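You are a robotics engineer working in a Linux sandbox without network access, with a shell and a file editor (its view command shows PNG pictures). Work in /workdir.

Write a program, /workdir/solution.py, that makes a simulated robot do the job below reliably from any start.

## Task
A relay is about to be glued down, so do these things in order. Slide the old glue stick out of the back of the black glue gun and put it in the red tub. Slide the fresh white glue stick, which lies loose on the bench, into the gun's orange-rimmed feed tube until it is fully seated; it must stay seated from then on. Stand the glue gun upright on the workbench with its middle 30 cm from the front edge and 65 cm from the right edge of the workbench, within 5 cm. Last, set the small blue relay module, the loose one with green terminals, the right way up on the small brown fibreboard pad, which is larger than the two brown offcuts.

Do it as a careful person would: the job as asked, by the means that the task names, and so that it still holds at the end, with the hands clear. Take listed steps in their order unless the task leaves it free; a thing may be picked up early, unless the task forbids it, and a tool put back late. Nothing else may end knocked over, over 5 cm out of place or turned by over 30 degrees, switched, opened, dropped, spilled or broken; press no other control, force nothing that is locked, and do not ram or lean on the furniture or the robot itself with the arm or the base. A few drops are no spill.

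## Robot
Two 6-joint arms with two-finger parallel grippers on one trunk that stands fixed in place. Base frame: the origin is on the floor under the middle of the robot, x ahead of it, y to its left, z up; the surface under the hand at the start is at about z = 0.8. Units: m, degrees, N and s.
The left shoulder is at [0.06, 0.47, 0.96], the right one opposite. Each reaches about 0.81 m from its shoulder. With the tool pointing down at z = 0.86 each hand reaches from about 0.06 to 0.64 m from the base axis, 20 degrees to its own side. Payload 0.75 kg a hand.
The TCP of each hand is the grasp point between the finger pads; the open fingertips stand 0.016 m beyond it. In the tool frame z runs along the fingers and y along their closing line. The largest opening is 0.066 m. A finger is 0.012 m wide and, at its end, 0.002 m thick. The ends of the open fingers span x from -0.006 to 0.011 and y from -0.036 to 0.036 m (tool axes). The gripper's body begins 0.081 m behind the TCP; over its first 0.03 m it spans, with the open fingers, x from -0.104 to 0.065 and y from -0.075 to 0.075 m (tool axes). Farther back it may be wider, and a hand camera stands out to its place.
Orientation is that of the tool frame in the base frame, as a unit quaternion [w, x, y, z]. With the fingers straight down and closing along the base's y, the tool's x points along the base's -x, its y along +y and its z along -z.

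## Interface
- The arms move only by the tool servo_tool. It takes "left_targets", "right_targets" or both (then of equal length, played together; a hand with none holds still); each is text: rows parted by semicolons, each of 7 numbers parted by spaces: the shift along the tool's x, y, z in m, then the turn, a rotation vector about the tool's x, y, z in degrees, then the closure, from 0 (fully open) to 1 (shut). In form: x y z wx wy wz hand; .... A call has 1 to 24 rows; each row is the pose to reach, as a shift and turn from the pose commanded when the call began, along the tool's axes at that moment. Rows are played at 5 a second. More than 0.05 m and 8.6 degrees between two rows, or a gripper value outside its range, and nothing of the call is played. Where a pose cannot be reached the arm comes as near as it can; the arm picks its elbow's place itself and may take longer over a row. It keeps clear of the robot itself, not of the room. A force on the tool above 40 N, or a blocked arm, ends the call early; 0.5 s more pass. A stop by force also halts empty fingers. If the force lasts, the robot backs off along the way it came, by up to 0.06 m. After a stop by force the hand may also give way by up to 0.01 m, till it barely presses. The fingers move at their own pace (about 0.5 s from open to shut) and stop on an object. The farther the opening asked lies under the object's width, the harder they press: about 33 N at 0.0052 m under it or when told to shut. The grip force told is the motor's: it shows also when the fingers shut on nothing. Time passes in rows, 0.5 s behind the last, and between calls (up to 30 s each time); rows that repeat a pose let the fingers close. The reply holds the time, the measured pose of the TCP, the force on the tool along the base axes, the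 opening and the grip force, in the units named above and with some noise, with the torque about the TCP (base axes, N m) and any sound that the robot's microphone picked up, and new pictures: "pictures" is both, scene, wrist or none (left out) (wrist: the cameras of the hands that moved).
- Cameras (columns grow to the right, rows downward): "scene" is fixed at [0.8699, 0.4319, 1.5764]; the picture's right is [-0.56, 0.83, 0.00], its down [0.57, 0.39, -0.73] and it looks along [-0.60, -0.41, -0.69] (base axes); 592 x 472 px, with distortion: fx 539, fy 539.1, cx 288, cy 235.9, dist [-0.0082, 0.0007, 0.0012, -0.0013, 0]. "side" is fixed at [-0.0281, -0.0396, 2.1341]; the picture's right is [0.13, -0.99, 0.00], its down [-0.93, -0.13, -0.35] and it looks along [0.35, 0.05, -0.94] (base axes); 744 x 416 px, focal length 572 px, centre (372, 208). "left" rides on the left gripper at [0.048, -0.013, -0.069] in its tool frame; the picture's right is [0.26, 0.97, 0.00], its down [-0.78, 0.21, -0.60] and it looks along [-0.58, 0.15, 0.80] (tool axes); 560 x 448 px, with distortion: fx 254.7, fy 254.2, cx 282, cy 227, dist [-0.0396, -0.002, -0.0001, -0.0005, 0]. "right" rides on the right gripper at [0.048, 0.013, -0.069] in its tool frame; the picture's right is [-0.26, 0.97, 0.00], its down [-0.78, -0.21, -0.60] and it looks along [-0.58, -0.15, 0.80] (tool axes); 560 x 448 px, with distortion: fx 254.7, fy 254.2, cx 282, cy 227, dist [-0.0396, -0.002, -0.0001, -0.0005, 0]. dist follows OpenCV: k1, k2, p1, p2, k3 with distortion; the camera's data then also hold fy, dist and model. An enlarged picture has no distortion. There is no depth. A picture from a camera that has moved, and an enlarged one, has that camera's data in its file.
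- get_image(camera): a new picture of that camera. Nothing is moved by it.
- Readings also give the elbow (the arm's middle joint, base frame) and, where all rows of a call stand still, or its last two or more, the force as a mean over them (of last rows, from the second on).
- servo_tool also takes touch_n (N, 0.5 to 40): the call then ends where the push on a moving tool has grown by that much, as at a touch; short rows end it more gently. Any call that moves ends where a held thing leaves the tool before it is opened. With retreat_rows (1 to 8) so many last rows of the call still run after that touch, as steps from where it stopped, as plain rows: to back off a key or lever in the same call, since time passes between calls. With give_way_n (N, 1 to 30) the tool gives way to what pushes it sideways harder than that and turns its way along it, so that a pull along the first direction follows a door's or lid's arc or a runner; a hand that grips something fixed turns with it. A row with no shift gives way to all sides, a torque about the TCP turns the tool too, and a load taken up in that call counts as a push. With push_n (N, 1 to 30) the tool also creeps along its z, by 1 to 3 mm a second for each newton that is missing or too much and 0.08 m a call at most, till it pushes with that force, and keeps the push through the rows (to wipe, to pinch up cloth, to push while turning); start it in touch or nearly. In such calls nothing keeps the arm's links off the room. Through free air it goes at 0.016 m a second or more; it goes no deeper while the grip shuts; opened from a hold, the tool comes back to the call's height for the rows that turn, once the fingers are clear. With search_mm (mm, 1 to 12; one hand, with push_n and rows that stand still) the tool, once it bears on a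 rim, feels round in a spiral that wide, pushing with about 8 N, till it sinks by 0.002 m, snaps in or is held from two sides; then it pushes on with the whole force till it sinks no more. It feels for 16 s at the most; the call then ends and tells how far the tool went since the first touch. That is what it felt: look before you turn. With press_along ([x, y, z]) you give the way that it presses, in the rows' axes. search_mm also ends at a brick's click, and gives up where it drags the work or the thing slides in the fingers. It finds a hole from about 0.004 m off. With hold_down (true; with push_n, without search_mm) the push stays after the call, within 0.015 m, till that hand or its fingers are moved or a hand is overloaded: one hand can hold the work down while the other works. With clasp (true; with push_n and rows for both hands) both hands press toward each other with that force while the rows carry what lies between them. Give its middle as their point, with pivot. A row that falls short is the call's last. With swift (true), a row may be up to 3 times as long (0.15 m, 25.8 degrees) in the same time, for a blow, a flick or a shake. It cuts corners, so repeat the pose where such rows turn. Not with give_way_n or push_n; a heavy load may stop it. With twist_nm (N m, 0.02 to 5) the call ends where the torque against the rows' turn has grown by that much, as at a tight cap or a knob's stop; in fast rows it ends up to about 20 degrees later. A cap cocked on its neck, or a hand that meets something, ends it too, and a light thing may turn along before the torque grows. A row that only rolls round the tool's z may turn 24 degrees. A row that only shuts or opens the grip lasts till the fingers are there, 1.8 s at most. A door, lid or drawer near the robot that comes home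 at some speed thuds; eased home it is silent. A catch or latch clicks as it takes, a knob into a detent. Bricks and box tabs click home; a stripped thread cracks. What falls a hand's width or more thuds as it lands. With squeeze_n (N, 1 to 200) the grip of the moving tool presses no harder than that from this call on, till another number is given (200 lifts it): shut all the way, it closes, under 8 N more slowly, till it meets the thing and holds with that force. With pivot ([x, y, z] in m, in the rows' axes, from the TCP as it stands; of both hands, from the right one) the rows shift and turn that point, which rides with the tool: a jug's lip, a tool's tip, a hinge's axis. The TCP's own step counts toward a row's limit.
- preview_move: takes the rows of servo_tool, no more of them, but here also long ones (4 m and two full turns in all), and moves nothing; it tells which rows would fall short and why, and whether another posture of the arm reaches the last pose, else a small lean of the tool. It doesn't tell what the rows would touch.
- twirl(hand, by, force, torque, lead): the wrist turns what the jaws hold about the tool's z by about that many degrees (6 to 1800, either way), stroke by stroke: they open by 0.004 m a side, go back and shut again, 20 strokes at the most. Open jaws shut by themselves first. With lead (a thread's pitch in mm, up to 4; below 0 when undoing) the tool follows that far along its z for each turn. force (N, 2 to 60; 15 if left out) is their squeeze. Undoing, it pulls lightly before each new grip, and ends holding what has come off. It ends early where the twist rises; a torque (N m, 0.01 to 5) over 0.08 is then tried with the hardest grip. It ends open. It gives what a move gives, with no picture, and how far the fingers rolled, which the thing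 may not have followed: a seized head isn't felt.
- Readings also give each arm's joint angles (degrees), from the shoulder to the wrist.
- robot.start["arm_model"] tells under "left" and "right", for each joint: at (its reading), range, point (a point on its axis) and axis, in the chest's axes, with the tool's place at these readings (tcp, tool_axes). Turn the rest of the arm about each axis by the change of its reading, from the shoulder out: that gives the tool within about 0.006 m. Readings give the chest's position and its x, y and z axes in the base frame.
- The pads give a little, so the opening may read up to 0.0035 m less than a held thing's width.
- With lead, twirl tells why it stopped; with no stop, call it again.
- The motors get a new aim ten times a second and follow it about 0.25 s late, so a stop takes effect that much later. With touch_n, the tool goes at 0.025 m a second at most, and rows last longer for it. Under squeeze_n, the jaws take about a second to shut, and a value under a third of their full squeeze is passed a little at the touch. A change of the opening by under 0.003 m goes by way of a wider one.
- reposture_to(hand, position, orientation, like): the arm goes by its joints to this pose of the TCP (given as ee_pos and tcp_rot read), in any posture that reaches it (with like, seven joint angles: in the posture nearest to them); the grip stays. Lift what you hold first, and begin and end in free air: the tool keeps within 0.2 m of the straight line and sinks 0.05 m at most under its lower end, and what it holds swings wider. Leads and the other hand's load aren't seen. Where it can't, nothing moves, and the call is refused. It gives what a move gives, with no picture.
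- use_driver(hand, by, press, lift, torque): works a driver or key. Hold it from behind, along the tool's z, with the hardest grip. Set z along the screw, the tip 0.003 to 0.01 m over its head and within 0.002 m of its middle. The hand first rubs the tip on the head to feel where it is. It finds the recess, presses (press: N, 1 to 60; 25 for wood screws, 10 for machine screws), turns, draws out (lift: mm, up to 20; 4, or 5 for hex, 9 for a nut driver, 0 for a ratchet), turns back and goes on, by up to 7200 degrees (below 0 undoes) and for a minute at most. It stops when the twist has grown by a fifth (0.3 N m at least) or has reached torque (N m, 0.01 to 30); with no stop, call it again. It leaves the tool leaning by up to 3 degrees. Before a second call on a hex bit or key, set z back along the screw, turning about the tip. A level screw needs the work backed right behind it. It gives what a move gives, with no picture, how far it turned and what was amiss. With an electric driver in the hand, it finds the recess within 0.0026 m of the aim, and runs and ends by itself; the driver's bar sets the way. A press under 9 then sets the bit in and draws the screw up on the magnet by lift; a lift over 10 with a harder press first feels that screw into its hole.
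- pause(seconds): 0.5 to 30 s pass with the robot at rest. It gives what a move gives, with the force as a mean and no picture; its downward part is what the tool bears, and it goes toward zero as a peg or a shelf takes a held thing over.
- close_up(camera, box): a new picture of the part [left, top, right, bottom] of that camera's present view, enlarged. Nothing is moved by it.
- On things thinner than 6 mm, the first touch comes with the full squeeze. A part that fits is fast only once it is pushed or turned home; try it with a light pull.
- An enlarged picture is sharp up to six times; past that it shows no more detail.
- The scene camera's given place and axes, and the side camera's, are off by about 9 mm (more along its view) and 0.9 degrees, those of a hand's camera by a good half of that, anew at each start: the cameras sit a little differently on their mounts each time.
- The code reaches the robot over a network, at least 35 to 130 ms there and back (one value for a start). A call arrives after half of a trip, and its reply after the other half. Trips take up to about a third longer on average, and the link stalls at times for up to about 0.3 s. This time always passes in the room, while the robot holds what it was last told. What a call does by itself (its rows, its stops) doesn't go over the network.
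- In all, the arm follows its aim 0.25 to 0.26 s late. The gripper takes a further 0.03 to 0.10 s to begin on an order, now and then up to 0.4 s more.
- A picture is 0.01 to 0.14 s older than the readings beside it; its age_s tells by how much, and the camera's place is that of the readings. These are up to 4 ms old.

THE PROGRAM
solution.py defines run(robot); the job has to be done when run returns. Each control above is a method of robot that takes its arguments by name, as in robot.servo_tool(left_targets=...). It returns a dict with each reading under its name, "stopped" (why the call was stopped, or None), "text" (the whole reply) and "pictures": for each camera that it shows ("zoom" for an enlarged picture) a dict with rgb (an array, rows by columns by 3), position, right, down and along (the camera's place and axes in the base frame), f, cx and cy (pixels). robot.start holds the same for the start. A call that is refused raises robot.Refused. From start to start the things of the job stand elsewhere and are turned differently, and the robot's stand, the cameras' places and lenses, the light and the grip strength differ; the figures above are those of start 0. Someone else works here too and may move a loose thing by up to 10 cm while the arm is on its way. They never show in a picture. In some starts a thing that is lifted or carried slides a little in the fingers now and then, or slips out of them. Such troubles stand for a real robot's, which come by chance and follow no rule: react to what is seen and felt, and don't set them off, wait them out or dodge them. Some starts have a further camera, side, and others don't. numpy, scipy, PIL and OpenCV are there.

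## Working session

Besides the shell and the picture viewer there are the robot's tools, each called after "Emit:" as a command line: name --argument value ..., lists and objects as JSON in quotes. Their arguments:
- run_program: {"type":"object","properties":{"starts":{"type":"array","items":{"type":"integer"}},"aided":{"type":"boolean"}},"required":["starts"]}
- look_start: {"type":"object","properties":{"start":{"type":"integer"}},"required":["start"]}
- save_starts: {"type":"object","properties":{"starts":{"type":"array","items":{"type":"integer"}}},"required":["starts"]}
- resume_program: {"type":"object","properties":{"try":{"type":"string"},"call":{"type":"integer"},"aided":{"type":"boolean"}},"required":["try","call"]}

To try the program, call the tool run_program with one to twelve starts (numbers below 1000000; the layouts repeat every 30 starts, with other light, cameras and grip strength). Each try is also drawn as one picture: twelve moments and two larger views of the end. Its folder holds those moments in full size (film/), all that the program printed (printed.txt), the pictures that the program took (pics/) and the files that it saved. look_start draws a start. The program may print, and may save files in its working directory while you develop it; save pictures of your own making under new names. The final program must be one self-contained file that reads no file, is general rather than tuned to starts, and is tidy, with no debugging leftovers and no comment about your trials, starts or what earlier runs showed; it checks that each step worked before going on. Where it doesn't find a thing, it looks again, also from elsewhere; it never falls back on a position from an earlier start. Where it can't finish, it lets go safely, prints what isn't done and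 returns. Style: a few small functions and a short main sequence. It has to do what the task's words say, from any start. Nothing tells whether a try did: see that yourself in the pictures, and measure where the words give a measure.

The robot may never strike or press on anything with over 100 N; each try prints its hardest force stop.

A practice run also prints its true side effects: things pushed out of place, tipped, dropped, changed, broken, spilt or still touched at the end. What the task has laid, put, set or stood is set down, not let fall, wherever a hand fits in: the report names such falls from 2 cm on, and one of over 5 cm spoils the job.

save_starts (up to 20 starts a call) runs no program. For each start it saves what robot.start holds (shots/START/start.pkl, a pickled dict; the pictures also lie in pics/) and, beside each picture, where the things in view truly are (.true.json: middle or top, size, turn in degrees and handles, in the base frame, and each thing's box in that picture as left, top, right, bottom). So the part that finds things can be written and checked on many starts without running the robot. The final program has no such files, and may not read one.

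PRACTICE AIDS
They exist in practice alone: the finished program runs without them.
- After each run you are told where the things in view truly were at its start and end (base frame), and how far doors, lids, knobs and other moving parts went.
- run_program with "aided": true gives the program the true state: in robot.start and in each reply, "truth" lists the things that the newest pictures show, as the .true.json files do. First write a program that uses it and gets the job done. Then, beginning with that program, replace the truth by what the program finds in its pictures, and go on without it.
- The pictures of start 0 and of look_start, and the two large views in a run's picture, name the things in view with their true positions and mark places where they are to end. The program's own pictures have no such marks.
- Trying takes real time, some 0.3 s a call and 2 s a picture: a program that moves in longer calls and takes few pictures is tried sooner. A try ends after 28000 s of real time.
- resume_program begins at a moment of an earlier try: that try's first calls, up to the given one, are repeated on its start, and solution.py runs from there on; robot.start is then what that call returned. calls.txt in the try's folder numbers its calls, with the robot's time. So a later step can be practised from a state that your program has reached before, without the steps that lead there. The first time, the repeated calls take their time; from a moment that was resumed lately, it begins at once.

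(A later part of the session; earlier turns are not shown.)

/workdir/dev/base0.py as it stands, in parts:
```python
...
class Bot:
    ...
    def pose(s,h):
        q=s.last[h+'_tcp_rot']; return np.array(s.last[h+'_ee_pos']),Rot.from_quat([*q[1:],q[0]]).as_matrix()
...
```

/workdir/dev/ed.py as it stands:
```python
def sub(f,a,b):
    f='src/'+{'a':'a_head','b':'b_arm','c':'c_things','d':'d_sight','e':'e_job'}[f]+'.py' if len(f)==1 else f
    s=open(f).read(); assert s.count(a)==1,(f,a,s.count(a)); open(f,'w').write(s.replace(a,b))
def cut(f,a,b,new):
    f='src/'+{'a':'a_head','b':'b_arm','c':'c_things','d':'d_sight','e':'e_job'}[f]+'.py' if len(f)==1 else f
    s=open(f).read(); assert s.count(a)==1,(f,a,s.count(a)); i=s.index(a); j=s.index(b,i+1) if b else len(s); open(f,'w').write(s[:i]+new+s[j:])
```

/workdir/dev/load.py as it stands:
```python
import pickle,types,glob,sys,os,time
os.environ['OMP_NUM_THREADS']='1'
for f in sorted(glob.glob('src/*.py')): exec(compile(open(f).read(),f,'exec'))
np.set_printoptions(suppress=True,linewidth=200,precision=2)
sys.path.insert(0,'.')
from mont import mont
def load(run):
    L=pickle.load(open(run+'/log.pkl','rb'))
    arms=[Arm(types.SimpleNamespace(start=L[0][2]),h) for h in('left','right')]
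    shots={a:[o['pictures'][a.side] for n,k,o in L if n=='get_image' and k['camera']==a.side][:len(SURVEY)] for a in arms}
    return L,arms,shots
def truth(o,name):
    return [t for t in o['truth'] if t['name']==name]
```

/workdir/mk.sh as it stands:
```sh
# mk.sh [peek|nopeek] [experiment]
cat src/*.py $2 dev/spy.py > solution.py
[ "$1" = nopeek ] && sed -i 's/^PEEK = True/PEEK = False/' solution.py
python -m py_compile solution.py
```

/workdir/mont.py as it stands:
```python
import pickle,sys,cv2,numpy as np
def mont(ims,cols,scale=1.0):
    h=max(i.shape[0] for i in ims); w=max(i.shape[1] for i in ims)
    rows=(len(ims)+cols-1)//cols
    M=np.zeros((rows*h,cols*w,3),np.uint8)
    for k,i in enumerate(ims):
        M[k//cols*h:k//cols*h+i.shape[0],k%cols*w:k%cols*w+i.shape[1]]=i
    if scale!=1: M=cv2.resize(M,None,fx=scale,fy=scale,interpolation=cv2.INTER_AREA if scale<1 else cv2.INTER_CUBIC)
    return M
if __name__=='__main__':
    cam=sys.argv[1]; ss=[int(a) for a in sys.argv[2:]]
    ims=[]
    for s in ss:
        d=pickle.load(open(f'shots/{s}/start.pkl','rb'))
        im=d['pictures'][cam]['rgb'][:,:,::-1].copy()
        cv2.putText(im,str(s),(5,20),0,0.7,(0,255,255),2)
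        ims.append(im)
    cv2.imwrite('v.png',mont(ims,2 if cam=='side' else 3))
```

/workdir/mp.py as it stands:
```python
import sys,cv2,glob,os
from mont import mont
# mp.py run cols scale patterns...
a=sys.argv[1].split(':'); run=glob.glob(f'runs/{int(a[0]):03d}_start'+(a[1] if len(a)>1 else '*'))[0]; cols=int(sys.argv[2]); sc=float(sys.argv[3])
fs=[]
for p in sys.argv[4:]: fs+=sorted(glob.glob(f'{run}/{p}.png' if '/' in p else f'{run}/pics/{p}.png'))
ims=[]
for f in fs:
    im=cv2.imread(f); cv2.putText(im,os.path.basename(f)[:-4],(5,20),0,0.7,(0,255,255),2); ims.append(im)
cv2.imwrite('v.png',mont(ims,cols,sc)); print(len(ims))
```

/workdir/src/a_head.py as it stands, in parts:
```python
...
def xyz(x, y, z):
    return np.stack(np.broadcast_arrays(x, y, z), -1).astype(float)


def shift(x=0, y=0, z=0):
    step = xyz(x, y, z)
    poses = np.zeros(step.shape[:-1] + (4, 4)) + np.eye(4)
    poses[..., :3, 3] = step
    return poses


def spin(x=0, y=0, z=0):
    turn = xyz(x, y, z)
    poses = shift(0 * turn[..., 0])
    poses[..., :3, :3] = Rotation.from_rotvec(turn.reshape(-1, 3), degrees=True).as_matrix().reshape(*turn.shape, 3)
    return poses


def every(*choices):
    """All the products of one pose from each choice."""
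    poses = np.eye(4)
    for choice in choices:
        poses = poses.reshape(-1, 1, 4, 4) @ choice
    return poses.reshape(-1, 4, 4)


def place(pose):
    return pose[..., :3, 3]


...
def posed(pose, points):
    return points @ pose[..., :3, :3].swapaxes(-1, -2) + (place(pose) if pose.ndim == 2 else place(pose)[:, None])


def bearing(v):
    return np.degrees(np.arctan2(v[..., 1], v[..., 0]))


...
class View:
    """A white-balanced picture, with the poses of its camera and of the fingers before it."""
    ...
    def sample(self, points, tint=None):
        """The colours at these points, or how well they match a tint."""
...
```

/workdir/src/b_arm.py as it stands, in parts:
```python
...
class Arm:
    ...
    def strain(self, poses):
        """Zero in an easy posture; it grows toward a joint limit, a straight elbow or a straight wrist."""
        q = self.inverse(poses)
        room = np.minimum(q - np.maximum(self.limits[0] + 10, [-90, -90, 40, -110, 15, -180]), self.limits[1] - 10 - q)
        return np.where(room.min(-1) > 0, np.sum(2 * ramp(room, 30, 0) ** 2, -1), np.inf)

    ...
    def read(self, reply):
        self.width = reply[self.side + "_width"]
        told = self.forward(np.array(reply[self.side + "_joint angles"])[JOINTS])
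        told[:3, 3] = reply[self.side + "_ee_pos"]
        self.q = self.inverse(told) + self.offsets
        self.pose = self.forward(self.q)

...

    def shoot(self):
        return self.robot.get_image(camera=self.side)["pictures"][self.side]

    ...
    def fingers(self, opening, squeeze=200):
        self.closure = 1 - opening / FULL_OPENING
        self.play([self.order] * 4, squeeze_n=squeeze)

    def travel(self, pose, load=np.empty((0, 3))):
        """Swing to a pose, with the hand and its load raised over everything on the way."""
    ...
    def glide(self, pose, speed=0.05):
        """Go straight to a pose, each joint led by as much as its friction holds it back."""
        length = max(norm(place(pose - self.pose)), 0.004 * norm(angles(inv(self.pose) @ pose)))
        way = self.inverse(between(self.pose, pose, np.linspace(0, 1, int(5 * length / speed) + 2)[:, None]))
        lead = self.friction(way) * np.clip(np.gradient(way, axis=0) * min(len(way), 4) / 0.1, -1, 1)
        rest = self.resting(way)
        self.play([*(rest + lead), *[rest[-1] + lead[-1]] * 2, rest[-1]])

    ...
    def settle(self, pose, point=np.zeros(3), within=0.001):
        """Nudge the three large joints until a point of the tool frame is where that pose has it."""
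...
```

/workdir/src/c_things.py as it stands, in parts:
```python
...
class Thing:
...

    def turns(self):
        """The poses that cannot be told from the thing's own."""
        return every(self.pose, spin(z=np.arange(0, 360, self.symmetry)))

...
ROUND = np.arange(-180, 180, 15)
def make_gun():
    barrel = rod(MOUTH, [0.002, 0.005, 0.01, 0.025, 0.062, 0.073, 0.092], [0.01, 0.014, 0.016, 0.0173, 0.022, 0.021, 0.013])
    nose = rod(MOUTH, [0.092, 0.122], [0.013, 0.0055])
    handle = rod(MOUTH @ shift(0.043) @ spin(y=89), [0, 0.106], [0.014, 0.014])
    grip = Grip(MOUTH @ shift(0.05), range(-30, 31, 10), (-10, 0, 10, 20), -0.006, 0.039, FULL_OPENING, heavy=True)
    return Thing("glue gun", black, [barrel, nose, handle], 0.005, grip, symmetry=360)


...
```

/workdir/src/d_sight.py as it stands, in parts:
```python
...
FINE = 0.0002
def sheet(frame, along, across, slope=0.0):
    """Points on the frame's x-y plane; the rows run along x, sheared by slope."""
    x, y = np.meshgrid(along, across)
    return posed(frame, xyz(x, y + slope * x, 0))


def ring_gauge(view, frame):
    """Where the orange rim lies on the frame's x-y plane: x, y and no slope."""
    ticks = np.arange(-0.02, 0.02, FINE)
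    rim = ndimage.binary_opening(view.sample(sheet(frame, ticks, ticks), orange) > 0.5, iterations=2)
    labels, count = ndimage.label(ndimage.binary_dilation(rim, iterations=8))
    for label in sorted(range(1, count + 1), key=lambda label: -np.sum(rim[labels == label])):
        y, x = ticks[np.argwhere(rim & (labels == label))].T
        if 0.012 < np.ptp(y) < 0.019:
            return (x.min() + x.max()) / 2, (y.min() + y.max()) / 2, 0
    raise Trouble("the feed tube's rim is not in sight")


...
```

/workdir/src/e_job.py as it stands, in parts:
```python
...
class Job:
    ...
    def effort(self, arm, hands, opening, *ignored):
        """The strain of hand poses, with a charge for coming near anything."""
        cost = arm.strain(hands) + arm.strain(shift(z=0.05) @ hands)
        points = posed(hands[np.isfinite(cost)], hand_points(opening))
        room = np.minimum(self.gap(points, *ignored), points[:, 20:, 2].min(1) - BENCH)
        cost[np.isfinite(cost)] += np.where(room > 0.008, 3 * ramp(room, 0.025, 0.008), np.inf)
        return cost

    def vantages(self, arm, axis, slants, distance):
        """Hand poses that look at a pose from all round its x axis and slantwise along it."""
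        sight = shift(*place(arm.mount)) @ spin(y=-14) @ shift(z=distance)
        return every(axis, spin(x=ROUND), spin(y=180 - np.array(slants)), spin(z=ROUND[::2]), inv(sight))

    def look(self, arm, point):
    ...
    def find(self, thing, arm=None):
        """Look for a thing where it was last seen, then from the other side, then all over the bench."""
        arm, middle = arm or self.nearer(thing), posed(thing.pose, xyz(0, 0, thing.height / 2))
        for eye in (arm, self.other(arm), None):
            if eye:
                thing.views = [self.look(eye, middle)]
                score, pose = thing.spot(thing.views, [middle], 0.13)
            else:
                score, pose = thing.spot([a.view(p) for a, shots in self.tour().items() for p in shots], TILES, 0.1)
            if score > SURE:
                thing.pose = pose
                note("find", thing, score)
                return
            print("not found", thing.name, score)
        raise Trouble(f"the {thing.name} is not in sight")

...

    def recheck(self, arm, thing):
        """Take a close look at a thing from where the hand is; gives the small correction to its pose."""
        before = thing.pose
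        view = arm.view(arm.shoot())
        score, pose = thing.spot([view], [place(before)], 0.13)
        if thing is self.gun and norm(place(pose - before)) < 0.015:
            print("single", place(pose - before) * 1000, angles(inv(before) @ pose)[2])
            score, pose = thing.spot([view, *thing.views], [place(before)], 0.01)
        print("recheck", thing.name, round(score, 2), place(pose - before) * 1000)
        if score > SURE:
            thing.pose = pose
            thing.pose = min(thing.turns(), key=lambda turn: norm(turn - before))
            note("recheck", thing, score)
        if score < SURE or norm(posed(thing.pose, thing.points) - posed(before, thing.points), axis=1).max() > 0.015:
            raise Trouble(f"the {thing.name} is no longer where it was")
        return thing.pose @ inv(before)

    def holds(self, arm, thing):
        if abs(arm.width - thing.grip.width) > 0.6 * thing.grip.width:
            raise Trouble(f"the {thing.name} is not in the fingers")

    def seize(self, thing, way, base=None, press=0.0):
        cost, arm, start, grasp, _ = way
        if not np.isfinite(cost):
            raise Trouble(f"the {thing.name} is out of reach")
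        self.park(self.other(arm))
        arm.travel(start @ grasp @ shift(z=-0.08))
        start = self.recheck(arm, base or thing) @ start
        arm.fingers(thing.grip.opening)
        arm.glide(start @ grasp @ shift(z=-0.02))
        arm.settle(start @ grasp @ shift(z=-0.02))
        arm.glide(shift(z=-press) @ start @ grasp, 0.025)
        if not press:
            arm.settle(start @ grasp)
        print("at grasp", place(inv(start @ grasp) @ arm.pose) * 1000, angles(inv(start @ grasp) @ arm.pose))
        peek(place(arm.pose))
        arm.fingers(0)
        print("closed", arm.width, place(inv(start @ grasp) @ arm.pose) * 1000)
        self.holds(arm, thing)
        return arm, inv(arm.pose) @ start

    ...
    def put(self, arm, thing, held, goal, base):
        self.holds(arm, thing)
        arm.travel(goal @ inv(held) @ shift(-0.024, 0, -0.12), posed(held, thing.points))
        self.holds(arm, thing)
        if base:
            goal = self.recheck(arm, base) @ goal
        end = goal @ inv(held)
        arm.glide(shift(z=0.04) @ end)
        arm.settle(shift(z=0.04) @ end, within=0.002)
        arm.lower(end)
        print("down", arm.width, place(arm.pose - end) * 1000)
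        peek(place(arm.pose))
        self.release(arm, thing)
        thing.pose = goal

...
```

View /workdir/v.png

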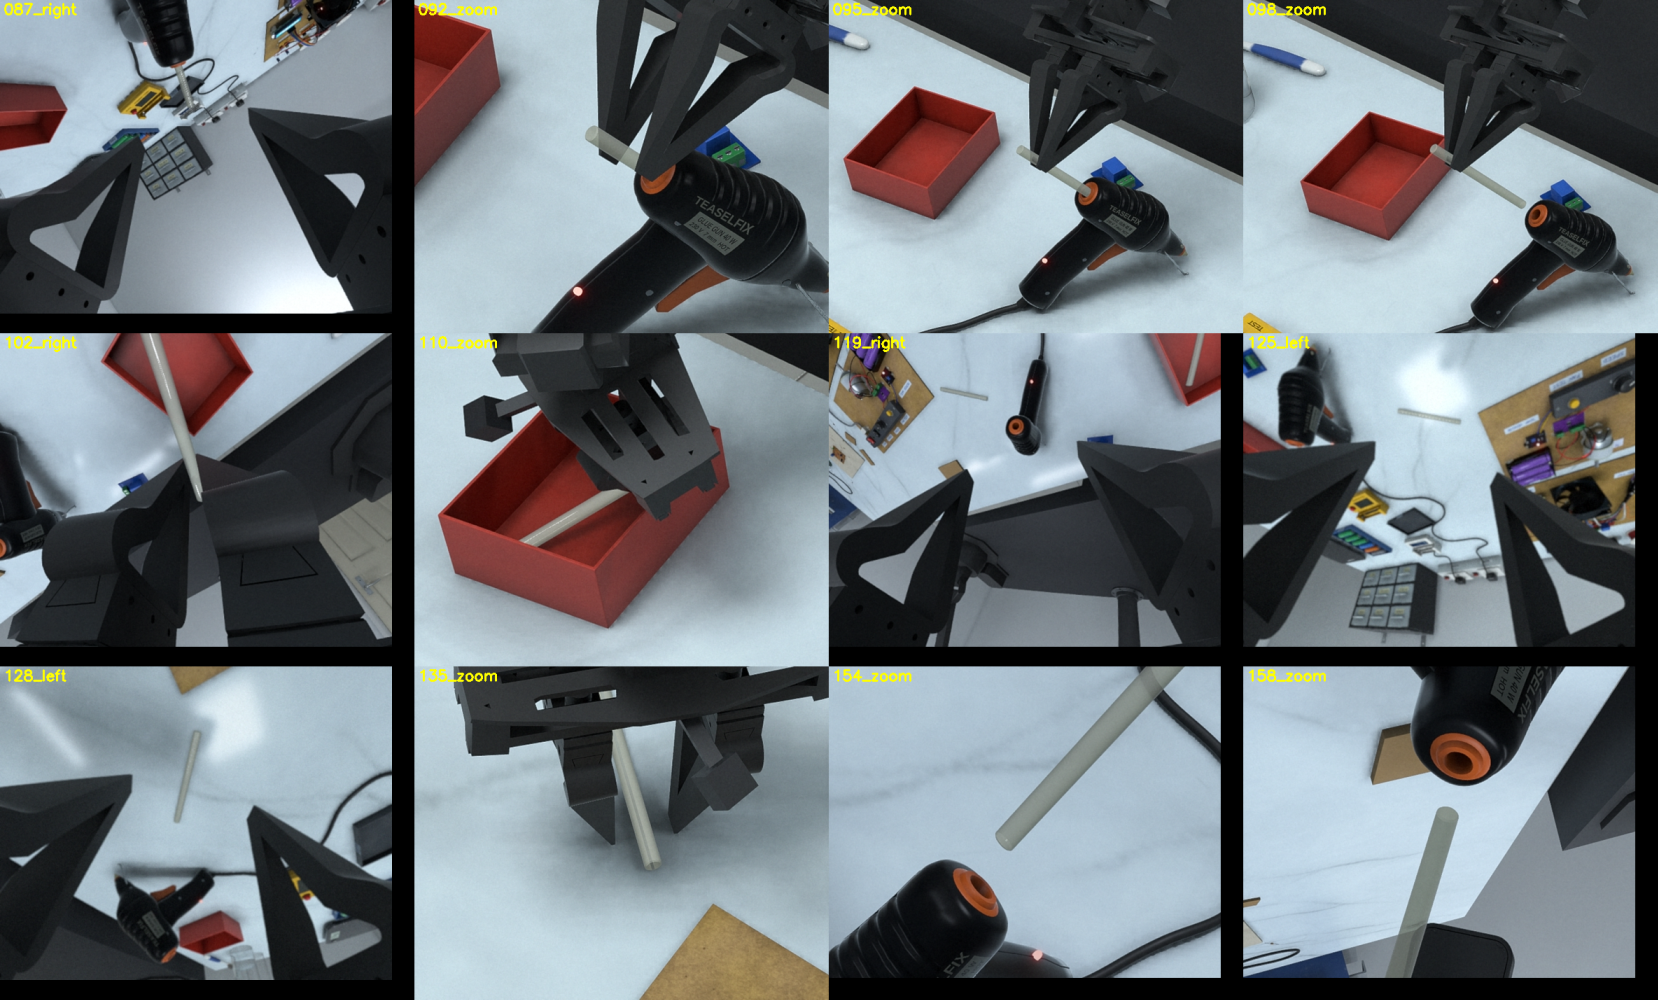

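```bash
cd /workdir && cat > dev/t_sight.py <<'E'
exec(open('dev/load.py').read())
def views_of(d):
    out=[]
    for x in d[0]:
        v=View.__new__(View); v.__dict__.update(x); v.rgb=np.float32(v.rgb); v.layers={}; out.append(v)
    return out
if __name__=='__main__':
  ims=[]
  for r in sys.argv[1:]:
    for d in pickle.load(open(r+'/dump.pkl','rb')):
        V=views_of(d); axis=d[1]
        for v in V:
            fr=axis@spin(x=bearing(posed(inv(axis), place(v.camera))[1:]) - 90)
            t=np.arange(-0.02,0.02,FINE); S=sheet(fr,t,t)
            c=v.sample(S); o=v.sample(S,orange)
            hsv=cv2.cvtColor(c,cv2.COLOR_RGB2HSV); m=(hsv[...,1]*hsv[...,2]>0.15)
            print(np.percentile(hsv[m],[5,50,95],axis=0).T, np.ptp(np.argwhere(o>0.5),axis=0)*FINE*1000)
            ims+=[np.uint8(np.clip(c[...,::-1]*200,0,255)),np.uint8(np.dstack([o]*3)*255)]
  cv2.imwrite('v.png',mont(ims,4,1.5))
E
python dev/t_sight.py runs/013_start0; cp v.png v2.png; python mp.py 13:29 3 0.8 '06*_zoom' '08*_*'
```

```text
[[12.91 16.51 18.55]
 [ 0.44  0.74  0.84]
 [ 0.33  0.75  0.86]] [19.2  8.6]
[[14.74 17.73 31.18]
 [ 0.44  0.73  0.9 ]
 [ 0.25  0.69  0.91]] [19.6 17. ]
5
```

View /workdir/v2.png

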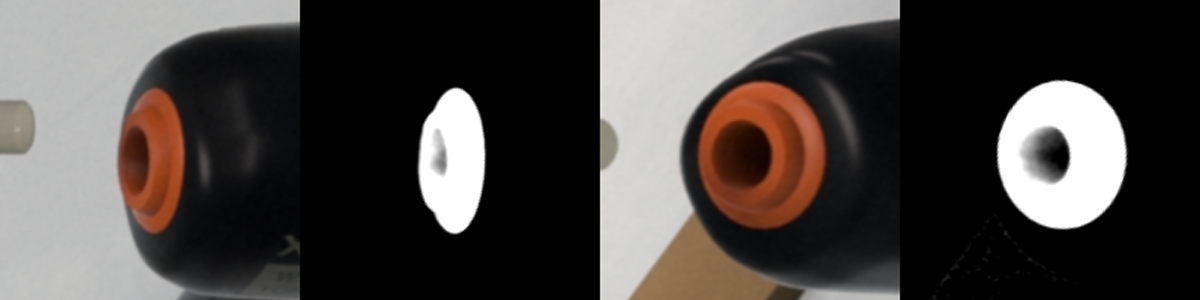

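View /workdir/v.png

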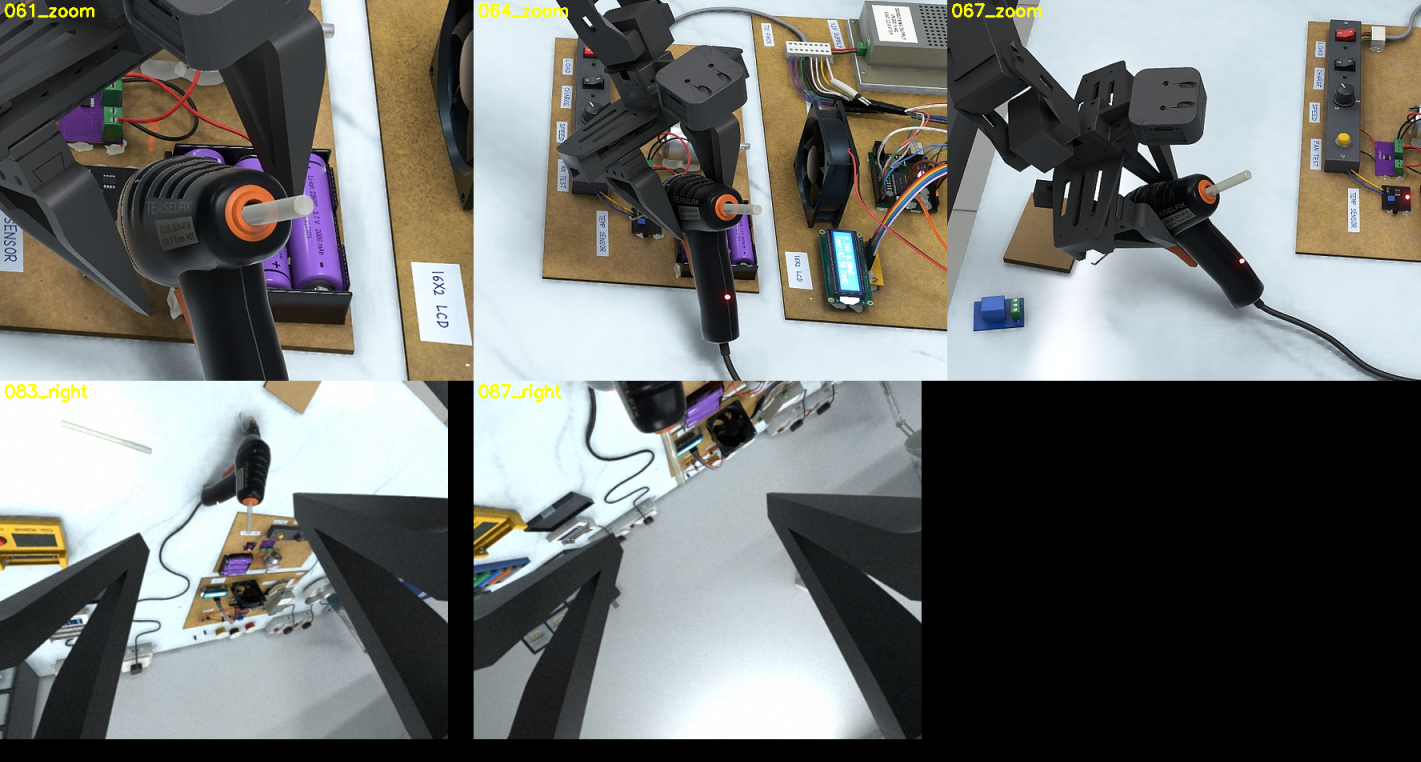

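```bash
cd /workdir && python - <<'E'
import pickle,numpy as np
np.set_printoptions(suppress=True,linewidth=200,precision=2)
for r in ('runs/013_start29','runs/012_start2'):
  L=pickle.load(open(r+'/settle.pkl','rb')); print(r,len(L))
  for l in L[-14:]: print(l[0][0],l[1],'want',l[2],'boost',l[4],'got',l[5],round(l[6]*1000,1))
E
```

```text
runs/013_start29 8
l 0 want [0.04 0.09 0.02] boost [0. 0. 0.] got [ 0.06 -0.05 -0.03 -0.17 -0.12 -0.06] 1.3
l 1 want [0.01 0.1  0.14] boost [-0.13  0.25  0.  ] got [-0.03 -0.03  0.17  0.33 -0.03 -0.04] 2.3
l 2 want [-0.02  0.13  0.  ] boost [-0.13  0.5  -0.04] got [-0.01  0.63 -0.31  0.01  0.38 -0.11] 1.5
l 3 want [-0.01 -0.4   0.03] boost [-0.13  0.25 -0.04] got [ 0.01 -0.11 -0.06 -0.01 -0.23 -0.08] 4.4
l 4 want [-0.02 -0.36  0.27] boost [-0.13  0.07 -0.04] got [ 0.02 -0.   -0.09 -0.2   0.19  0.17] 2.3
l 5 want [-0.   -0.3   0.21] boost [-0.13 -0.18  0.21] got [ 0.04 -0.57  0.42  0.07 -0.65  0.06] 2.0
l 6 want [-0.05  0.09  0.27] boost [-0.13  0.05 -0.04] got [-0.03  0.08 -0.2  -0.07  0.82 -0.15] 3.3
l 7 want [-0.01  0.25 -0.14] boost [-0.22  0.09  0.21] got [-0.   -0.03  0.13  0.2  -0.8  -0.11] 1.9
runs/012_start2 30
l 4 want [-0.03  0.05  0.37] boost [0.52 0.48 0.24] got [-0.01 -0.01  0.77  0.46 -0.55 -0.54] 3.5
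l 0 want [ 0.16 -0.2   0.54] boost [0. 0. 0.] got [ 0.06 -0.02 -0.01  0.15 -0.33 -0.2 ] 3.1
l 1 want [ 0.14 -0.3   0.83] boost [ 0.15 -0.22  0.25] got [ 0.09 -0.1   0.43 -0.26  0.01  0.31] 4.1
l 2 want [ 0.07 -0.2   0.34] boost [ 0.23 -0.38  0.37] got [ 0.02 -0.22  0.73  0.99 -0.08 -1.31] 1.4
l 3 want [-0.05  0.03 -0.15] boost [ 0.41 -0.35  0.12] got [-0.02 -0.01 -0.12 -0.93  0.08  1.1 ] 1.1
l 4 want [ 0.07  0.04 -0.26] boost [ 0.28 -0.1   0.08] got [ 0.   -0.   -0.21  0.29  0.   -0.49] 1.7
l 0 want [-0.12  0.2  -0.02] boost [0. 0. 0.] got [-0.19  0.02 -0.38  0.03 -0.01 -0.19] 2.6
l 1 want [0.06 0.18 0.36] boost [0.14 0.23 0.  ] got [-0.09  0.33  0.06  0.44 -0.19 -0.54] 5.1
l 2 want [ 0.11 -0.19  0.45] boost [0.39 0.02 0.21] got [-0.02 -0.01  0.63 -0.22 -0.22  0.32] 2.3
l 3 want [ 0.17 -0.24 -0.04] boost [ 0.64 -0.23  0.1 ] got [ 0.02 -0.75  0.14 -0.03  0.    0.04] 3.8
l 4 want [ 0.16  0.51 -0.18] boost [ 0.86  0.02 -0.15] got [ 0.08  0.01 -0.23 -0.21  0.39  0.36] 5.1
l 5 want [ 0.07  0.59 -0.23] boost [ 0.98  0.27 -0.09] got [-0.02  0.3  -0.03  0.08 -0.25  0.08] 5.4
l 6 want [ 0.1   0.24 -0.03] boost [ 1.23  0.39 -0.3 ] got [ 0.01  0.04  0.29  0.21 -0.51 -0.44] 2.9
l 7 want [0.1  0.08 0.04] boost [ 1.45  0.6  -0.3 ] got [ 0.25  0.13  0.74 -0.42 -0.18  0.33] 1.7
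```

```bash
cd /workdir && python - <<'E'
import pickle,numpy as np
np.set_printoptions(suppress=True,linewidth=200,precision=2)
L=pickle.load(open('runs/013_start29/log.pkl','rb'))
for i in range(39,56):
    n,k,o=L[i]
    if 'left_joint angles' in o:
        rows=np.array([[float(v) for v in r.split()] for r in k['left_targets'].split(';')])
        print(i,len(rows),np.array(o['left_joint angles']),np.array(o['left_ee_pos'])*1000,np.array(o['left_wrist_force']),'| first',rows[0,:3]*1000,rows[0,3:6],'last',rows[-1,:3]*1000,rows[-1,3:6])
print(L[48][2]['text'][:700])
E
```

```text
39 4 [ 32.4  31.1   0.   74.   -0.2  40.7 -22.4] [573.4 145.  941.8] [-14.7   9.1  -0.9] | first [ 0.  0. -0.] [0. 0. 0.] last [ 0.  0. -0.] [0. 0. 0.]
40 12 [ 32.4  43.2   0.   63.9   0.   39.7 -22.4] [604.8 124.3 882.9] [-5.   1.9 -3.5] | first [-0.67 -1.09 -0.21] [-0.03 -0.12  0.07] last [-3.37 -0.15 59.53] [-0.01 -0.1   0.02]
41 9 [ 32.4  46.9   0.   60.1  -0.1  39.7 -22.3] [614.6 118.3 867.1] [-3.   1.7 -2. ] | first [ 5.09 -2.48  9.81] [0.35 0.87 0.03] last [-0.9  -0.02 19.7 ] [-0.02 -0.03 -0.  ]
42 5 [ 32.5  46.9   0.   60.   -0.3  39.6 -22.3] [614.9 117.7 868.1] [ 2.1 -1.8 -0.6] | first [ 5.4  -3.34  8.18] [0.35 0.72 0.07] last [-1.07  0.47 -0.03] [-0.06 -0.14 -0.  ]
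43 5 [ 32.5  46.9   0.   59.9   0.   39.8 -22.3] [614.2 117.7 867.4] [-6.2  3.2 -2.8] | first [11.75 -5.04 11.98] [0.63 1.51 0.01] last [ 0.22 -0.49 -0.02] [0.04 0.04 0.03]
44 5 [ 32.5  47.5   0.   59.9   0.   39.9 -22.4] [613.6 118.2 861.6] [-2.1  0.8 -3.8] | first [12.23 -4.1  13.93] [ 0.58  1.53 -0.06] last [0.4  0.58 0.03] [-0.02  0.03 -0.05]
45 5 [ 32.5  47.4   0.   59.7   0.   39.8 -22.5] [614.5 117.5 863.7] [ 0.8 -0.5 -3.8] | first [-5.55  2.55 -5.4 ] [-0.32 -0.74 -0.02] last [-1.16  0.53 -0.01] [-0.07 -0.16 -0.  ]
46 5 [ 32.4  47.4   0.   59.7  -0.1  39.9 -22.5] [614.5 117.8 864. ] [-7.2  5.1 -5.1] | first [-3.45  1.59 -6.56] [-0.19 -0.44 -0.01] last [ 0.69 -0.33 -0.01] [0.04 0.09 0.  ]
47 5 [ 32.4  46.9   0.   59.8   0.   39.5 -22.5] [615.  116.8 868.9] [-13.    7.9  -3.3] | first [-6.55  2.47 -9.16] [-0.34 -0.84  0.01] last [-0.79 -0.12 -0.01] [-0.02 -0.09  0.03]
48 5 [ 32.4  46.9   0.   59.9  -0.1  40.1 -22.6] [613.9 118.1 867.8] [-10.8   6.9  -3. ] | first [11.95 -3.5   9.64] [ 0.55  1.51 -0.09] last [ 2.08 -0.76  0.  ] [ 0.11  0.28 -0.01]
49 5 [ 32.4  46.9   0.   59.8   0.1  39.5 -22.7] [615.2 116.8 868.8] [-7.   3.8 -2. ] | first [ 3.77 -1.3   8.56] [ 0.17  0.45 -0.02] last [-2.64  0.99 -0.01] [-0.14 -0.35  0.01]
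51 4 [ 32.5  46.9   0.   59.9   0.1  39.3 -22.6] [615.4 116.4 869.1] [11.9 -7.6  0.9] | first [0. 0. 0.] [ 0.  0. -0.] last [0. 0. 0.] [ 0.  0. -0.]
52 10 [ 32.5  44.9   0.   57.1  -0.1  44.7 -22.5] [614.4 117.6 901. ] [-12.4   8.3  -6.7] | first [-13.07   5.08 -15.01] [-0.65 -1.73  0.19] last [-19.12   7.71 -30.7 ] [-0.06 -0.22  0.07]
54 20 [ 62.7  34.    0.   77.2 -40.7  69.8  75.4] [402.5  73.3 909.3] [-3.3  6.6 -5.3] | first [-4.36  0.61 -8.93] [-0.22 -0.43  0.27] last [  58.34 -189.24  -91.56] [-29.73   9.29 -42.9 ]
clock: 90.2
left_ee_pos: [0.6139, 0.1181, 0.8678]
left_tcp_rot: [0.284, 0.443, 0.85, -0.024]
left_wrist_force: [-10.8, 6.9, -3.0]
left_ft_torque: [-0.18, -0.24, 0.01]
left_width: 0.066
left_finger_force: 0.0
left_joint angles: [32.4, 46.9, 0.0, 59.9, -0.1, 40.1, -22.6]
left_elbow: [0.279, 0.3311, 1.121]
right_ee_pos: [0.2604, -0.4596, 1.1193]
right_tcp_rot: [-0.026, -0.033, 0.999, 0.004]
right_wrist_force: [2.6, 1.1, 1.5]
right_ft_torque: [-0.07, 0.11, -0.06]
right_width: 0.066
right_finger_force: 0.1
right_joint angles: [2.6, -26.7, 0.0, 104.4, 0.4, 105.4, -1.1]
right_elbow: [-0.0219, -0.4737, 1.2551]
left joints allow a turn about the tool's z of: [150.0, -190.0]
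chest position: [-0.0001, 
```

```bash
cd /workdir && python - <<'E'
exec(open('dev/ed.py').read())
sub('d','0.012 < np.ptp(y) < 0.019','0.017 < np.ptp(y) < 0.022')
sub('c','range(-30, 31, 10), (-10, 0, 10, 20)','range(-20, 21, 10), (-10, 0, 10, 20)')
sub('e','''        cost = arm.strain(hands) + arm.strain(shift(z=0.05) @ hands)
''','''        cost = arm.strain(hands) + (arm.strain(shift(z=0.05) @ hands) + arm.strain(hands @ shift(z=-0.1))) / 2
''')
sub('e','''        sight = shift(*place(arm.mount)) @ spin(y=-14) @ shift(z=distance)
        return every(axis, spin(x=ROUND), spin(y=180 - np.array(slants)), spin(z=ROUND[::2]), inv(sight))
''','''        return every(axis, spin(x=ROUND), spin(y=180 - np.array(slants)), spin(z=ROUND[::2]), inv(arm.sight(distance)))
''')
sub('b','''    def shoot(self):''','''    def sight(self, distance):
        """The pose, in the tool frame, so far along the camera's clear line of sight past the fingers."""
        return shift(*place(self.mount)) @ spin(y=-14) @ shift(z=distance)

    def shoot(self):''')
cut('e','    def recheck(self','        before = thing.pose','''    def recheck(self, arm, thing, hand, load=np.empty((0, 3))):
        """Take a close look at a thing with the hand turned so; gives the small correction to its pose."""
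        arm.travel(shift(*thing.middle() - place(hand @ arm.sight(0.2))) @ hand, load)
''')
sub('c','''    def turns(self):''','''    def middle(self):
        return posed(self.pose, xyz(0, 0, self.height / 2))

    def turns(self):''')
sub('e','posed(thing.pose, xyz(0, 0, thing.height / 2))','thing.middle()')
cut('e','        arm.travel(start @ grasp @ shift(z=-0.08))','        print("at grasp"','''        start = self.recheck(arm, base or thing, start @ grasp) @ start
        arm.fingers(thing.grip.opening)
        arm.glide(start @ grasp @ shift(z=-0.02 - thing.grip.width / 2))
        arm.settle(start @ grasp @ shift(z=-0.02 - thing.grip.width / 2), within=thing.grain)
        arm.glide(shift(z=-press) @ start @ grasp, 0.025)
        if not press:
            arm.settle(start @ grasp, within=thing.grain / 2)
''')
cut('e','        arm.travel(goal @ inv(held) @ shift(-0.024','        end = goal @ inv(held)','''        if base:
            goal = self.recheck(arm, base, goal @ inv(held), posed(held, thing.points)) @ goal
        else:
            arm.travel(shift(z=0.06) @ goal @ inv(held), posed(held, thing.points))
        self.holds(arm, thing)
''')
E
sh mk.sh
```

```text
(no output)
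```

Emit:
run_program --starts '[29,0]' --aided true

```text
start 29: the program ran to its end; ended at 196 s after 103 calls; force stops 0; side effects: none; picture: runs/014_start29/film.png
truly, at the start (base frame, m): hot glue stick middle [0.621, 0.096, 0.904], turned 113.0 degrees; spent cell tub middle [0.278, -0.198, 0.82], turned -75.0 degrees; hot glue stick middle [0.413, -0.096, 0.804], turned 83.0 degrees; glue gun feed tube top [0.608, 0.125, 0.866], turned -96.0 degrees; glue gun middle [0.619, 0.101, 0.86], turned 113.0 degrees; workbench middle [0.67, 0.21, 0.4], turned -90.0 degrees; relay module middle [0.255, 0.036, 0.808], turned 101.0 degrees; fibreboard mounting pad middle [0.282, 0.129, 0.803], turned -97.0 degrees; fibreboard offcut middle [0.53, 0.55, 0.801], turned -20.0 degrees; wired circuit board middle [0.61, 0.7, 0.81], turned -84.0 degrees; heatproof board middle [0.61, 0.69, 0.802], turned -90.0 degrees; test button middle [0.566, -0.239, 0.823], slid to -0.0 (shut 0.0, open 0.002); cap middle [0.365, -0.5, 0.929], turned -90.0 degrees; cell tester middle [0.58, -0.21, 0.815], turned -90.0 degrees
truly, at the end (base frame, m): hot glue stick middle [0.26, -0.194, 0.806], turned 81.0 degrees; spent cell tub middle [0.276, -0.195, 0.82], turned -75.0 degrees; hot glue stick middle [0.413, -0.096, 0.804], turned 83.0 degrees; glue gun feed tube top [0.378, 0.077, 0.864], turned -37.0 degrees; glue gun middle [0.404, 0.074, 0.858], turned 172.0 degrees; workbench middle [0.67, 0.21, 0.4], turned -90.0 degrees; relay module middle [0.255, 0.036, 0.808], turned 101.0 degrees; fibreboard mounting pad middle [0.282, 0.129, 0.803], turned -97.0 degrees; glue gun trigger middle [0.403, 0.074, 0.838], turned to -0.0 degrees (shut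 0.0, open 16.0); test button middle [0.566, -0.239, 0.823], slid to -0.0 (shut 0.0, open 0.002); cell tester middle [0.58, -0.21, 0.815], turned -90.0 degrees; glue stick tray middle [0.71, -0.15, 0.806], turned -90.0 degrees; front holder bay spring middle [0.627, 0.14, 0.814], slid to -0.0001 (shut -0.002, open 0.001); lithium cell with the torn sleeve middle [0.626, 0.176, 0.814], turned 92.0 degrees; cap middle [0.365, -0.5, 0.929], turned -90.0 degrees; purple lithium cell middle [0.646, 0.172, 0.814], turned -88.0 degrees
truly, parts that move: test button slides from 0 (shut) to 2 (open) mm: -0 at the start, -0 to -0 on the way, -0 at the end; load switch turns from -12 (shut) to 12 (open) degrees: -12 at the start, -12 to -12 on the way, -12 at the end; charge switch turns from -12 (shut) to 12 (open) degrees: -12 at the start, -12 to -12 on the way, -12 at the end; speed dial turns from 0 (shut) to 240 (open) degrees: 0 at the start, 0 to 0 on the way, 0 at the end; fan test button slides from 0 (shut) to 2 (open) mm: -0 at the start, -0 to -0 on the way, -0 at the end; glue gun trigger turns from 0 (shut) to 16 (open) degrees: -0 at the start, -0 to -0 on the way, -0 at the end; back holder bay spring slides from -2 (shut) to 1 (open) mm: -0.1 at the start, -0.1 to -0.1 on the way, -0.1 at the end; tester bay spring slides from -2 (shut) to 1 (open) mm: -1.6 at the start, -1.6 to -1.6 on the way, -1.6 at the end
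548
[32] survey glue gun 0.53 at [628.5 101.5 800. ] 113.0 err [ 9.5  0.5 -0.9] 0.0 tilt 0
[32] survey fresh stick 0.28 at [423.  -96.2 800. ] 82.6 err [10.  -0.2 -0.5] -0.4 tilt 0
[32] survey relay 0.58 at [263.8  36.3 800. ] 12.6 err [8.8 0.3 0.5] 1.6 tilt 0
[32] survey tub 0.63 at [ 287.5 -198.5  800. ] 105.5 err [ 9.5 -0.5  0. ] 0.5 tilt 0
[32] survey pad 0.72 at [290.8 128.8 800. ] 82.4 err [ 8.8 -0.2  0. ] -0.6 tilt 0
[35] find glue gun 0.68 at [627.5 102.5 800. ] 113.0 err [ 8.5  1.5 -0.9] 0.0 tilt 0
single [ 3. -4.  0.] 1.9942959426613749
recheck glue gun 0.7 [ 0.5 -0.5  0. ]
[38] recheck glue gun 0.70 at [628. 102. 800.] 114.3 err [ 9.   1.  -0.9] 1.3 tilt 0
at grasp [-0.5 -0.1 -0.4] [-0.1  0.   0.2]
closed 0.0401 [-1.3 -1.  -0.7]
carry 0.0401 [ 0.7  0.4 -2.4]
[45] carry glue gun 0.00 at [628.7 102.5 832.6] 114.3 err [ 9.7  1.4 -0.4] 0.3 tilt 2
carry 0.0348 [2.  1.4 3.9]
[47] carry glue gun 0.00 at [420.3  63.2 838.9] 180.0 err [15.  -6.6 39. ] 5.0 tilt 5
down 0.0347 [ 2.5  0.6 38.7]
[57] find glue gun 0.72 at [414.5  75.5 800. ] 176.8 err [8.5 1.5 1.1] 1.8 tilt 1
single [ 0.  -8.5  0. ] -7.312418456425142
recheck glue gun 0.72 [1.5 0.  0. ]
[61] recheck glue gun 0.72 at [416.   75.5 800. ] 176.2 err [10.   1.5  1.1] 1.2 tilt 1
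at grasp [ 0.8 -0.1  0. ] [-0.   0.  -0.1]
closed 0.006 [ 2.1 -0.1 -0.2]
[71] pull glue gun 0.00 at [416.   75.5 800. ] 176.2 err [12.   0.5  0.1] 4.2 tilt 2
[73] pull glue gun 0.00 at [416.   75.5 800. ] 176.2 err [12.   1.5  1.1] 4.2 tilt 1
recheck tub 0.79 [0. 5. 0.]
[76] recheck tub 0.79 at [ 287.5 -193.5  800. ] 104.1 err [8.5 1.5 0. ] 0.1 tilt 0
down 0.0058 [ 1.8 -0.4  8.2]
[91] find glue gun 0.70 at [410.5  72.  800. ] 169.5 err [ 6.5 -2.   1.1] -2.5 tilt 1
not found fresh stick 0.2141291174021634
[99] find fresh stick 0.71 at [422.6 -96.6 800. ] 82.6 err [ 9.6 -0.6 -0.5] -0.4 tilt 0
recheck fresh stick 0.26 [-0.4  0.   0. ]
    try: _run(SPY)
         ~~~~^^^^^
  File "solution.py", line 852, in run
    job.feed()
    ~~~~~~~~^^
  File "solution.py", line 811, in feed
    arm, held = self.seize(self.fresh, way, press=0.005)
                ~~~~~~~~~~^^^^^^^^^^^^^^^^^^^^^^^^^^^^^^
  File "solution.py", line 738, in seize
    start = self.recheck(arm, base or thing, start @ grasp) @ start
            ~~~~~~~~~~~~^^^^^^^^^^^^^^^^^^^^^^^^^^^^^^^^^^^
  File "solution.py", line 726, in recheck
    raise Trouble(f"the {thing.name} is no longer where it was")
<run_path>.Trouble: the fresh stick is no longer where it was

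start 0: the program ran to its end; ended at 441 s after 248 calls; force stops 0; side effects: none; picture: runs/014_start0/film.png
truly, at the start (base frame, m): hot glue stick middle [0.621, 0.146, 0.904], turned 113.0 degrees; spent cell tub middle [0.355, -0.232, 0.82], turned 10.0 degrees; hot glue stick middle [0.468, 0.108, 0.804], turned -130.0 degrees; glue gun feed tube top [0.608, 0.175, 0.866], turned -96.0 degrees; glue gun middle [0.619, 0.151, 0.86], turned 113.0 degrees; workbench middle [0.67, 0.26, 0.4], turned -90.0 degrees; relay module middle [0.27, -0.076, 0.808], turned 162.0 degrees; fibreboard mounting pad middle [0.345, 0.289, 0.803], turned -96.0 degrees; fan test button middle [0.538, 0.298, 0.825], slid to -0.0 (shut 0.0, open 0.002); test button middle [0.566, -0.189, 0.823], slid to -0.0 (shut 0.0, open 0.002); cell tester middle [0.579, -0.16, 0.815], turned -90.0 degrees; speed dial middle [0.538, 0.355, 0.829], turned to 0.0 degrees (shut 0.0, open 240.0); glue gun trigger middle [0.618, 0.152, 0.839], turned to -0.0 degrees (shut 0.0, open 16.0); cap middle [0.365, -0.45, 0.929], turned -90.0 degrees; tester bay spring middle [0.605, -0.192, 0.822], slid to -0.0016 (shut -0.002, open 0.001); red motor wire middle [0.608, 0.293, 0.838]
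truly, at the end (base frame, m): hot glue stick middle [0.356, -0.237, 0.806], turned 157.0 degrees; spent cell tub middle [0.355, -0.232, 0.82], turned 10.0 degrees; hot glue stick middle [0.516, 0.018, 0.903], turned 167.0 degrees; glue gun feed tube top [0.485, 0.024, 0.864], turned -42.0 degrees; glue gun middle [0.511, 0.019, 0.858], turned 167.0 degrees; workbench middle [0.67, 0.26, 0.4], turned -90.0 degrees; relay module middle [0.347, 0.288, 0.814], turned -36.0 degrees; fibreboard mounting pad middle [0.346, 0.289, 0.803], turned -96.0 degrees; cap middle [0.365, -0.45, 0.929], turned -90.0 degrees; bottle of rinse water middle [0.365, -0.45, 0.868], turned -90.0 degrees; lab beaker middle [0.38, -0.555, 0.847], turned -90.0 degrees; flux cleaning toothbrush middle [0.275, -0.5, 0.808], turned -82.0 degrees; load switch middle [0.538, 0.45, 0.824], turned to -12.0 degrees (shut -12.0, open 12.0); charge switch middle [0.538, 0.405, 0.824], turned to -12.0 degrees (shut -12.0, open 12.0); speed dial middle [0.538, 0.355, 0.829], turned to 0.0 degrees (shut 0.0, open 240.0); fan test button middle [0.538, 0.298, 0.825], slid to -0.0 (shut 0.0, open 0.002)
truly, parts that move: fan test button slides from 0 (shut) to 2 (open) mm: -0 at the start, -0 to -0 on the way, -0 at the end; test button slides from 0 (shut) to 2 (open) mm: -0 at the start, -0 to -0 on the way, -0 at the end; speed dial turns from 0 (shut) to 240 (open) degrees: 0 at the start, 0 to 0 on the way, 0 at the end; glue gun trigger turns from 0 (shut) to 16 (open) degrees: -0 at the start, -0 to -0 on the way, -0 at the end; tester bay spring slides from -2 (shut) to 1 (open) mm: -1.6 at the start, -1.6 to -1.6 on the way, -1.6 at the end; load switch turns from -12 (shut) to 12 (open) degrees: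 -12 at the start, -12 to -12 on the way, -12 at the end; charge switch turns from -12 (shut) to 12 (open) degrees: -12 at the start, -12 to -12 on the way, -12 at the end; centre holder bay spring slides from -2 (shut) to 1 (open) mm: -0.1 at the start, -0.1 to -0.1 on the way, -0.1 at the end
 [369.  -7. 800.] 170.8 err [-2.   0.   1.1] 0.8 tilt 1
[76] pull glue gun 0.00 at [369.  -7. 800.] 170.8 err [-2.   0.   1.1] 0.8 tilt 1
recheck tub 0.72 [ 1. -1.  0.]
[78] recheck tub 0.72 at [ 357.5 -234.5  800. ] 9.1 err [ 2.5 -2.5  0. ] -0.9 tilt 0
down 0.0059 [-0.2 -0.8 -2. ]
[94] find glue gun 0.72 at [368.  -7. 800.] 172.8 err [-3.   0.   1.1] 2.8 tilt 1
[98] find fresh stick 0.53 at [469.2 106.2 800. ] 49.9 err [ 1.2 -1.8 -0.5] -0.1 tilt 0
recheck fresh stick 0.73 [ 0.2 -0.2  0. ]
[101] recheck fresh stick 0.73 at [469.4 106.  800. ] 49.9 err [ 1.4 -2.  -0.5] -0.1 tilt 0
at grasp [-0.4 -0.9 -0.2] [-0.1  0.1  0.1]
closed 0.0059 [-0.5  0.8 -0.3]
mouth fix [-0.1 -2.4 -2.1] tip fix [0.8 0.6 0.1] [ 0.  -0.1  0.3]
   tip in mouth [-18.2   3.4   2. ] [ 0.1 -0.   0. ]
mouth fix [-0.2  0.1 -0.1] tip fix [ 9.   0.  -0.6] [-0.   0.9 -0.8]
   tip in mouth [-0.4  0.6 -0.6] [ 0.1  1.  -1.1]
mouth fix [ 0.2 -0.1 -0.1] tip fix [-9.5  0.4  0.1] [ 0.  -1.   1.2]
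   tip in mouth [-15.9   1.7   0.8] [ 0.  -0.6  0.8]
   step -0.003 [-3.3  0.2 -0. ]
   step -0.001 [ 0.2 -0.4 -0.3]
   step 0.001 [ 1.  -0.2 -0. ]
   step 0.003 [3.  0.2 0.3]
   slide 0.02 [18.3 -0.5 -0. ]
[175] slide glue gun 0.00 at [368.  -7. 800.] 172.8 err [-3.   0.   1.1] 2.8 tilt 1
   slide 0.04 [38.1 -0.8 -0. ]
[177] slide glue gun 0.00 at [368.  -7. 800.] 172.8 err [-3.   0.   1.1] 2.8 tilt 1
   slide 0.06 [58.8 -1.1  0.8]
[179] slide glue gun 0.00 at [368.  -7. 800.] 172.8 err [-3.  -1.   1.1] 2.8 tilt 2
[191] find glue gun 0.70 at [368.5  -8.  800. ] 165.5 err [-2.5 -1.   1.1] -4.5 tilt 1
single [ 2.5 -1.   0. ] 3.9885918853227738
recheck glue gun 0.74 [ 1.5 -1.   0. ]
[194] recheck glue gun 0.74 at [370.  -9. 800.] 166.9 err [-1.  -2.   1.1] -3.1 tilt 1
at grasp [ 0.5 -0.1 -0.6] [-0.1  0.3  0.1]
closed 0.0398 [-0.6  0.  -0.8]
carry 0.0398 [-0.4  1.3 -5.3]
[201] carry glue gun 0.00 at [369.1  -6.9 829.6] 167.0 err [-1.5 -2.5  0.7] -3.0 tilt 1
carry 0.0398 [-0.1  1.4 -1.9]
[203] carry glue gun 0.00 at [509.7  17.7 833.1] 165.1 err [-1.1 -2.5  0.2] -2.9 tilt 1
down 0.0398 [ 0.4  0.1 -0.8]
[217] find relay 0.83 at [271.2 -77.  800. ] 72.7 err [ 1.2 -1.   0.5] 0.7 tilt 0
recheck relay 0.8 [-1.2 -0.8  0. ]
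[221] recheck relay 0.80 at [270.  -77.8 800. ] 72.7 err [ 0.  -1.8  0.5] 0.7 tilt 0
at grasp [ 0.1  1.1 -0.1] [-0.2  0.  -0.2]
closed 0.0137 [ 0.1  0.5 -0.9]
recheck pad 0.69 [ 0. -2.  0.]
[232] recheck pad 0.69 at [346.8 286.  800. ] 84.0 err [ 1.8 -3.   0. ] 0.0 tilt 0
down 0.0137 [1.5 0.4 2.2]
```

```bash
cd /workdir && python mp.py 14:0 4 0.7 '1[5-9]*_zoom' '2[0-3]*_zoom'
```

```text
12
```

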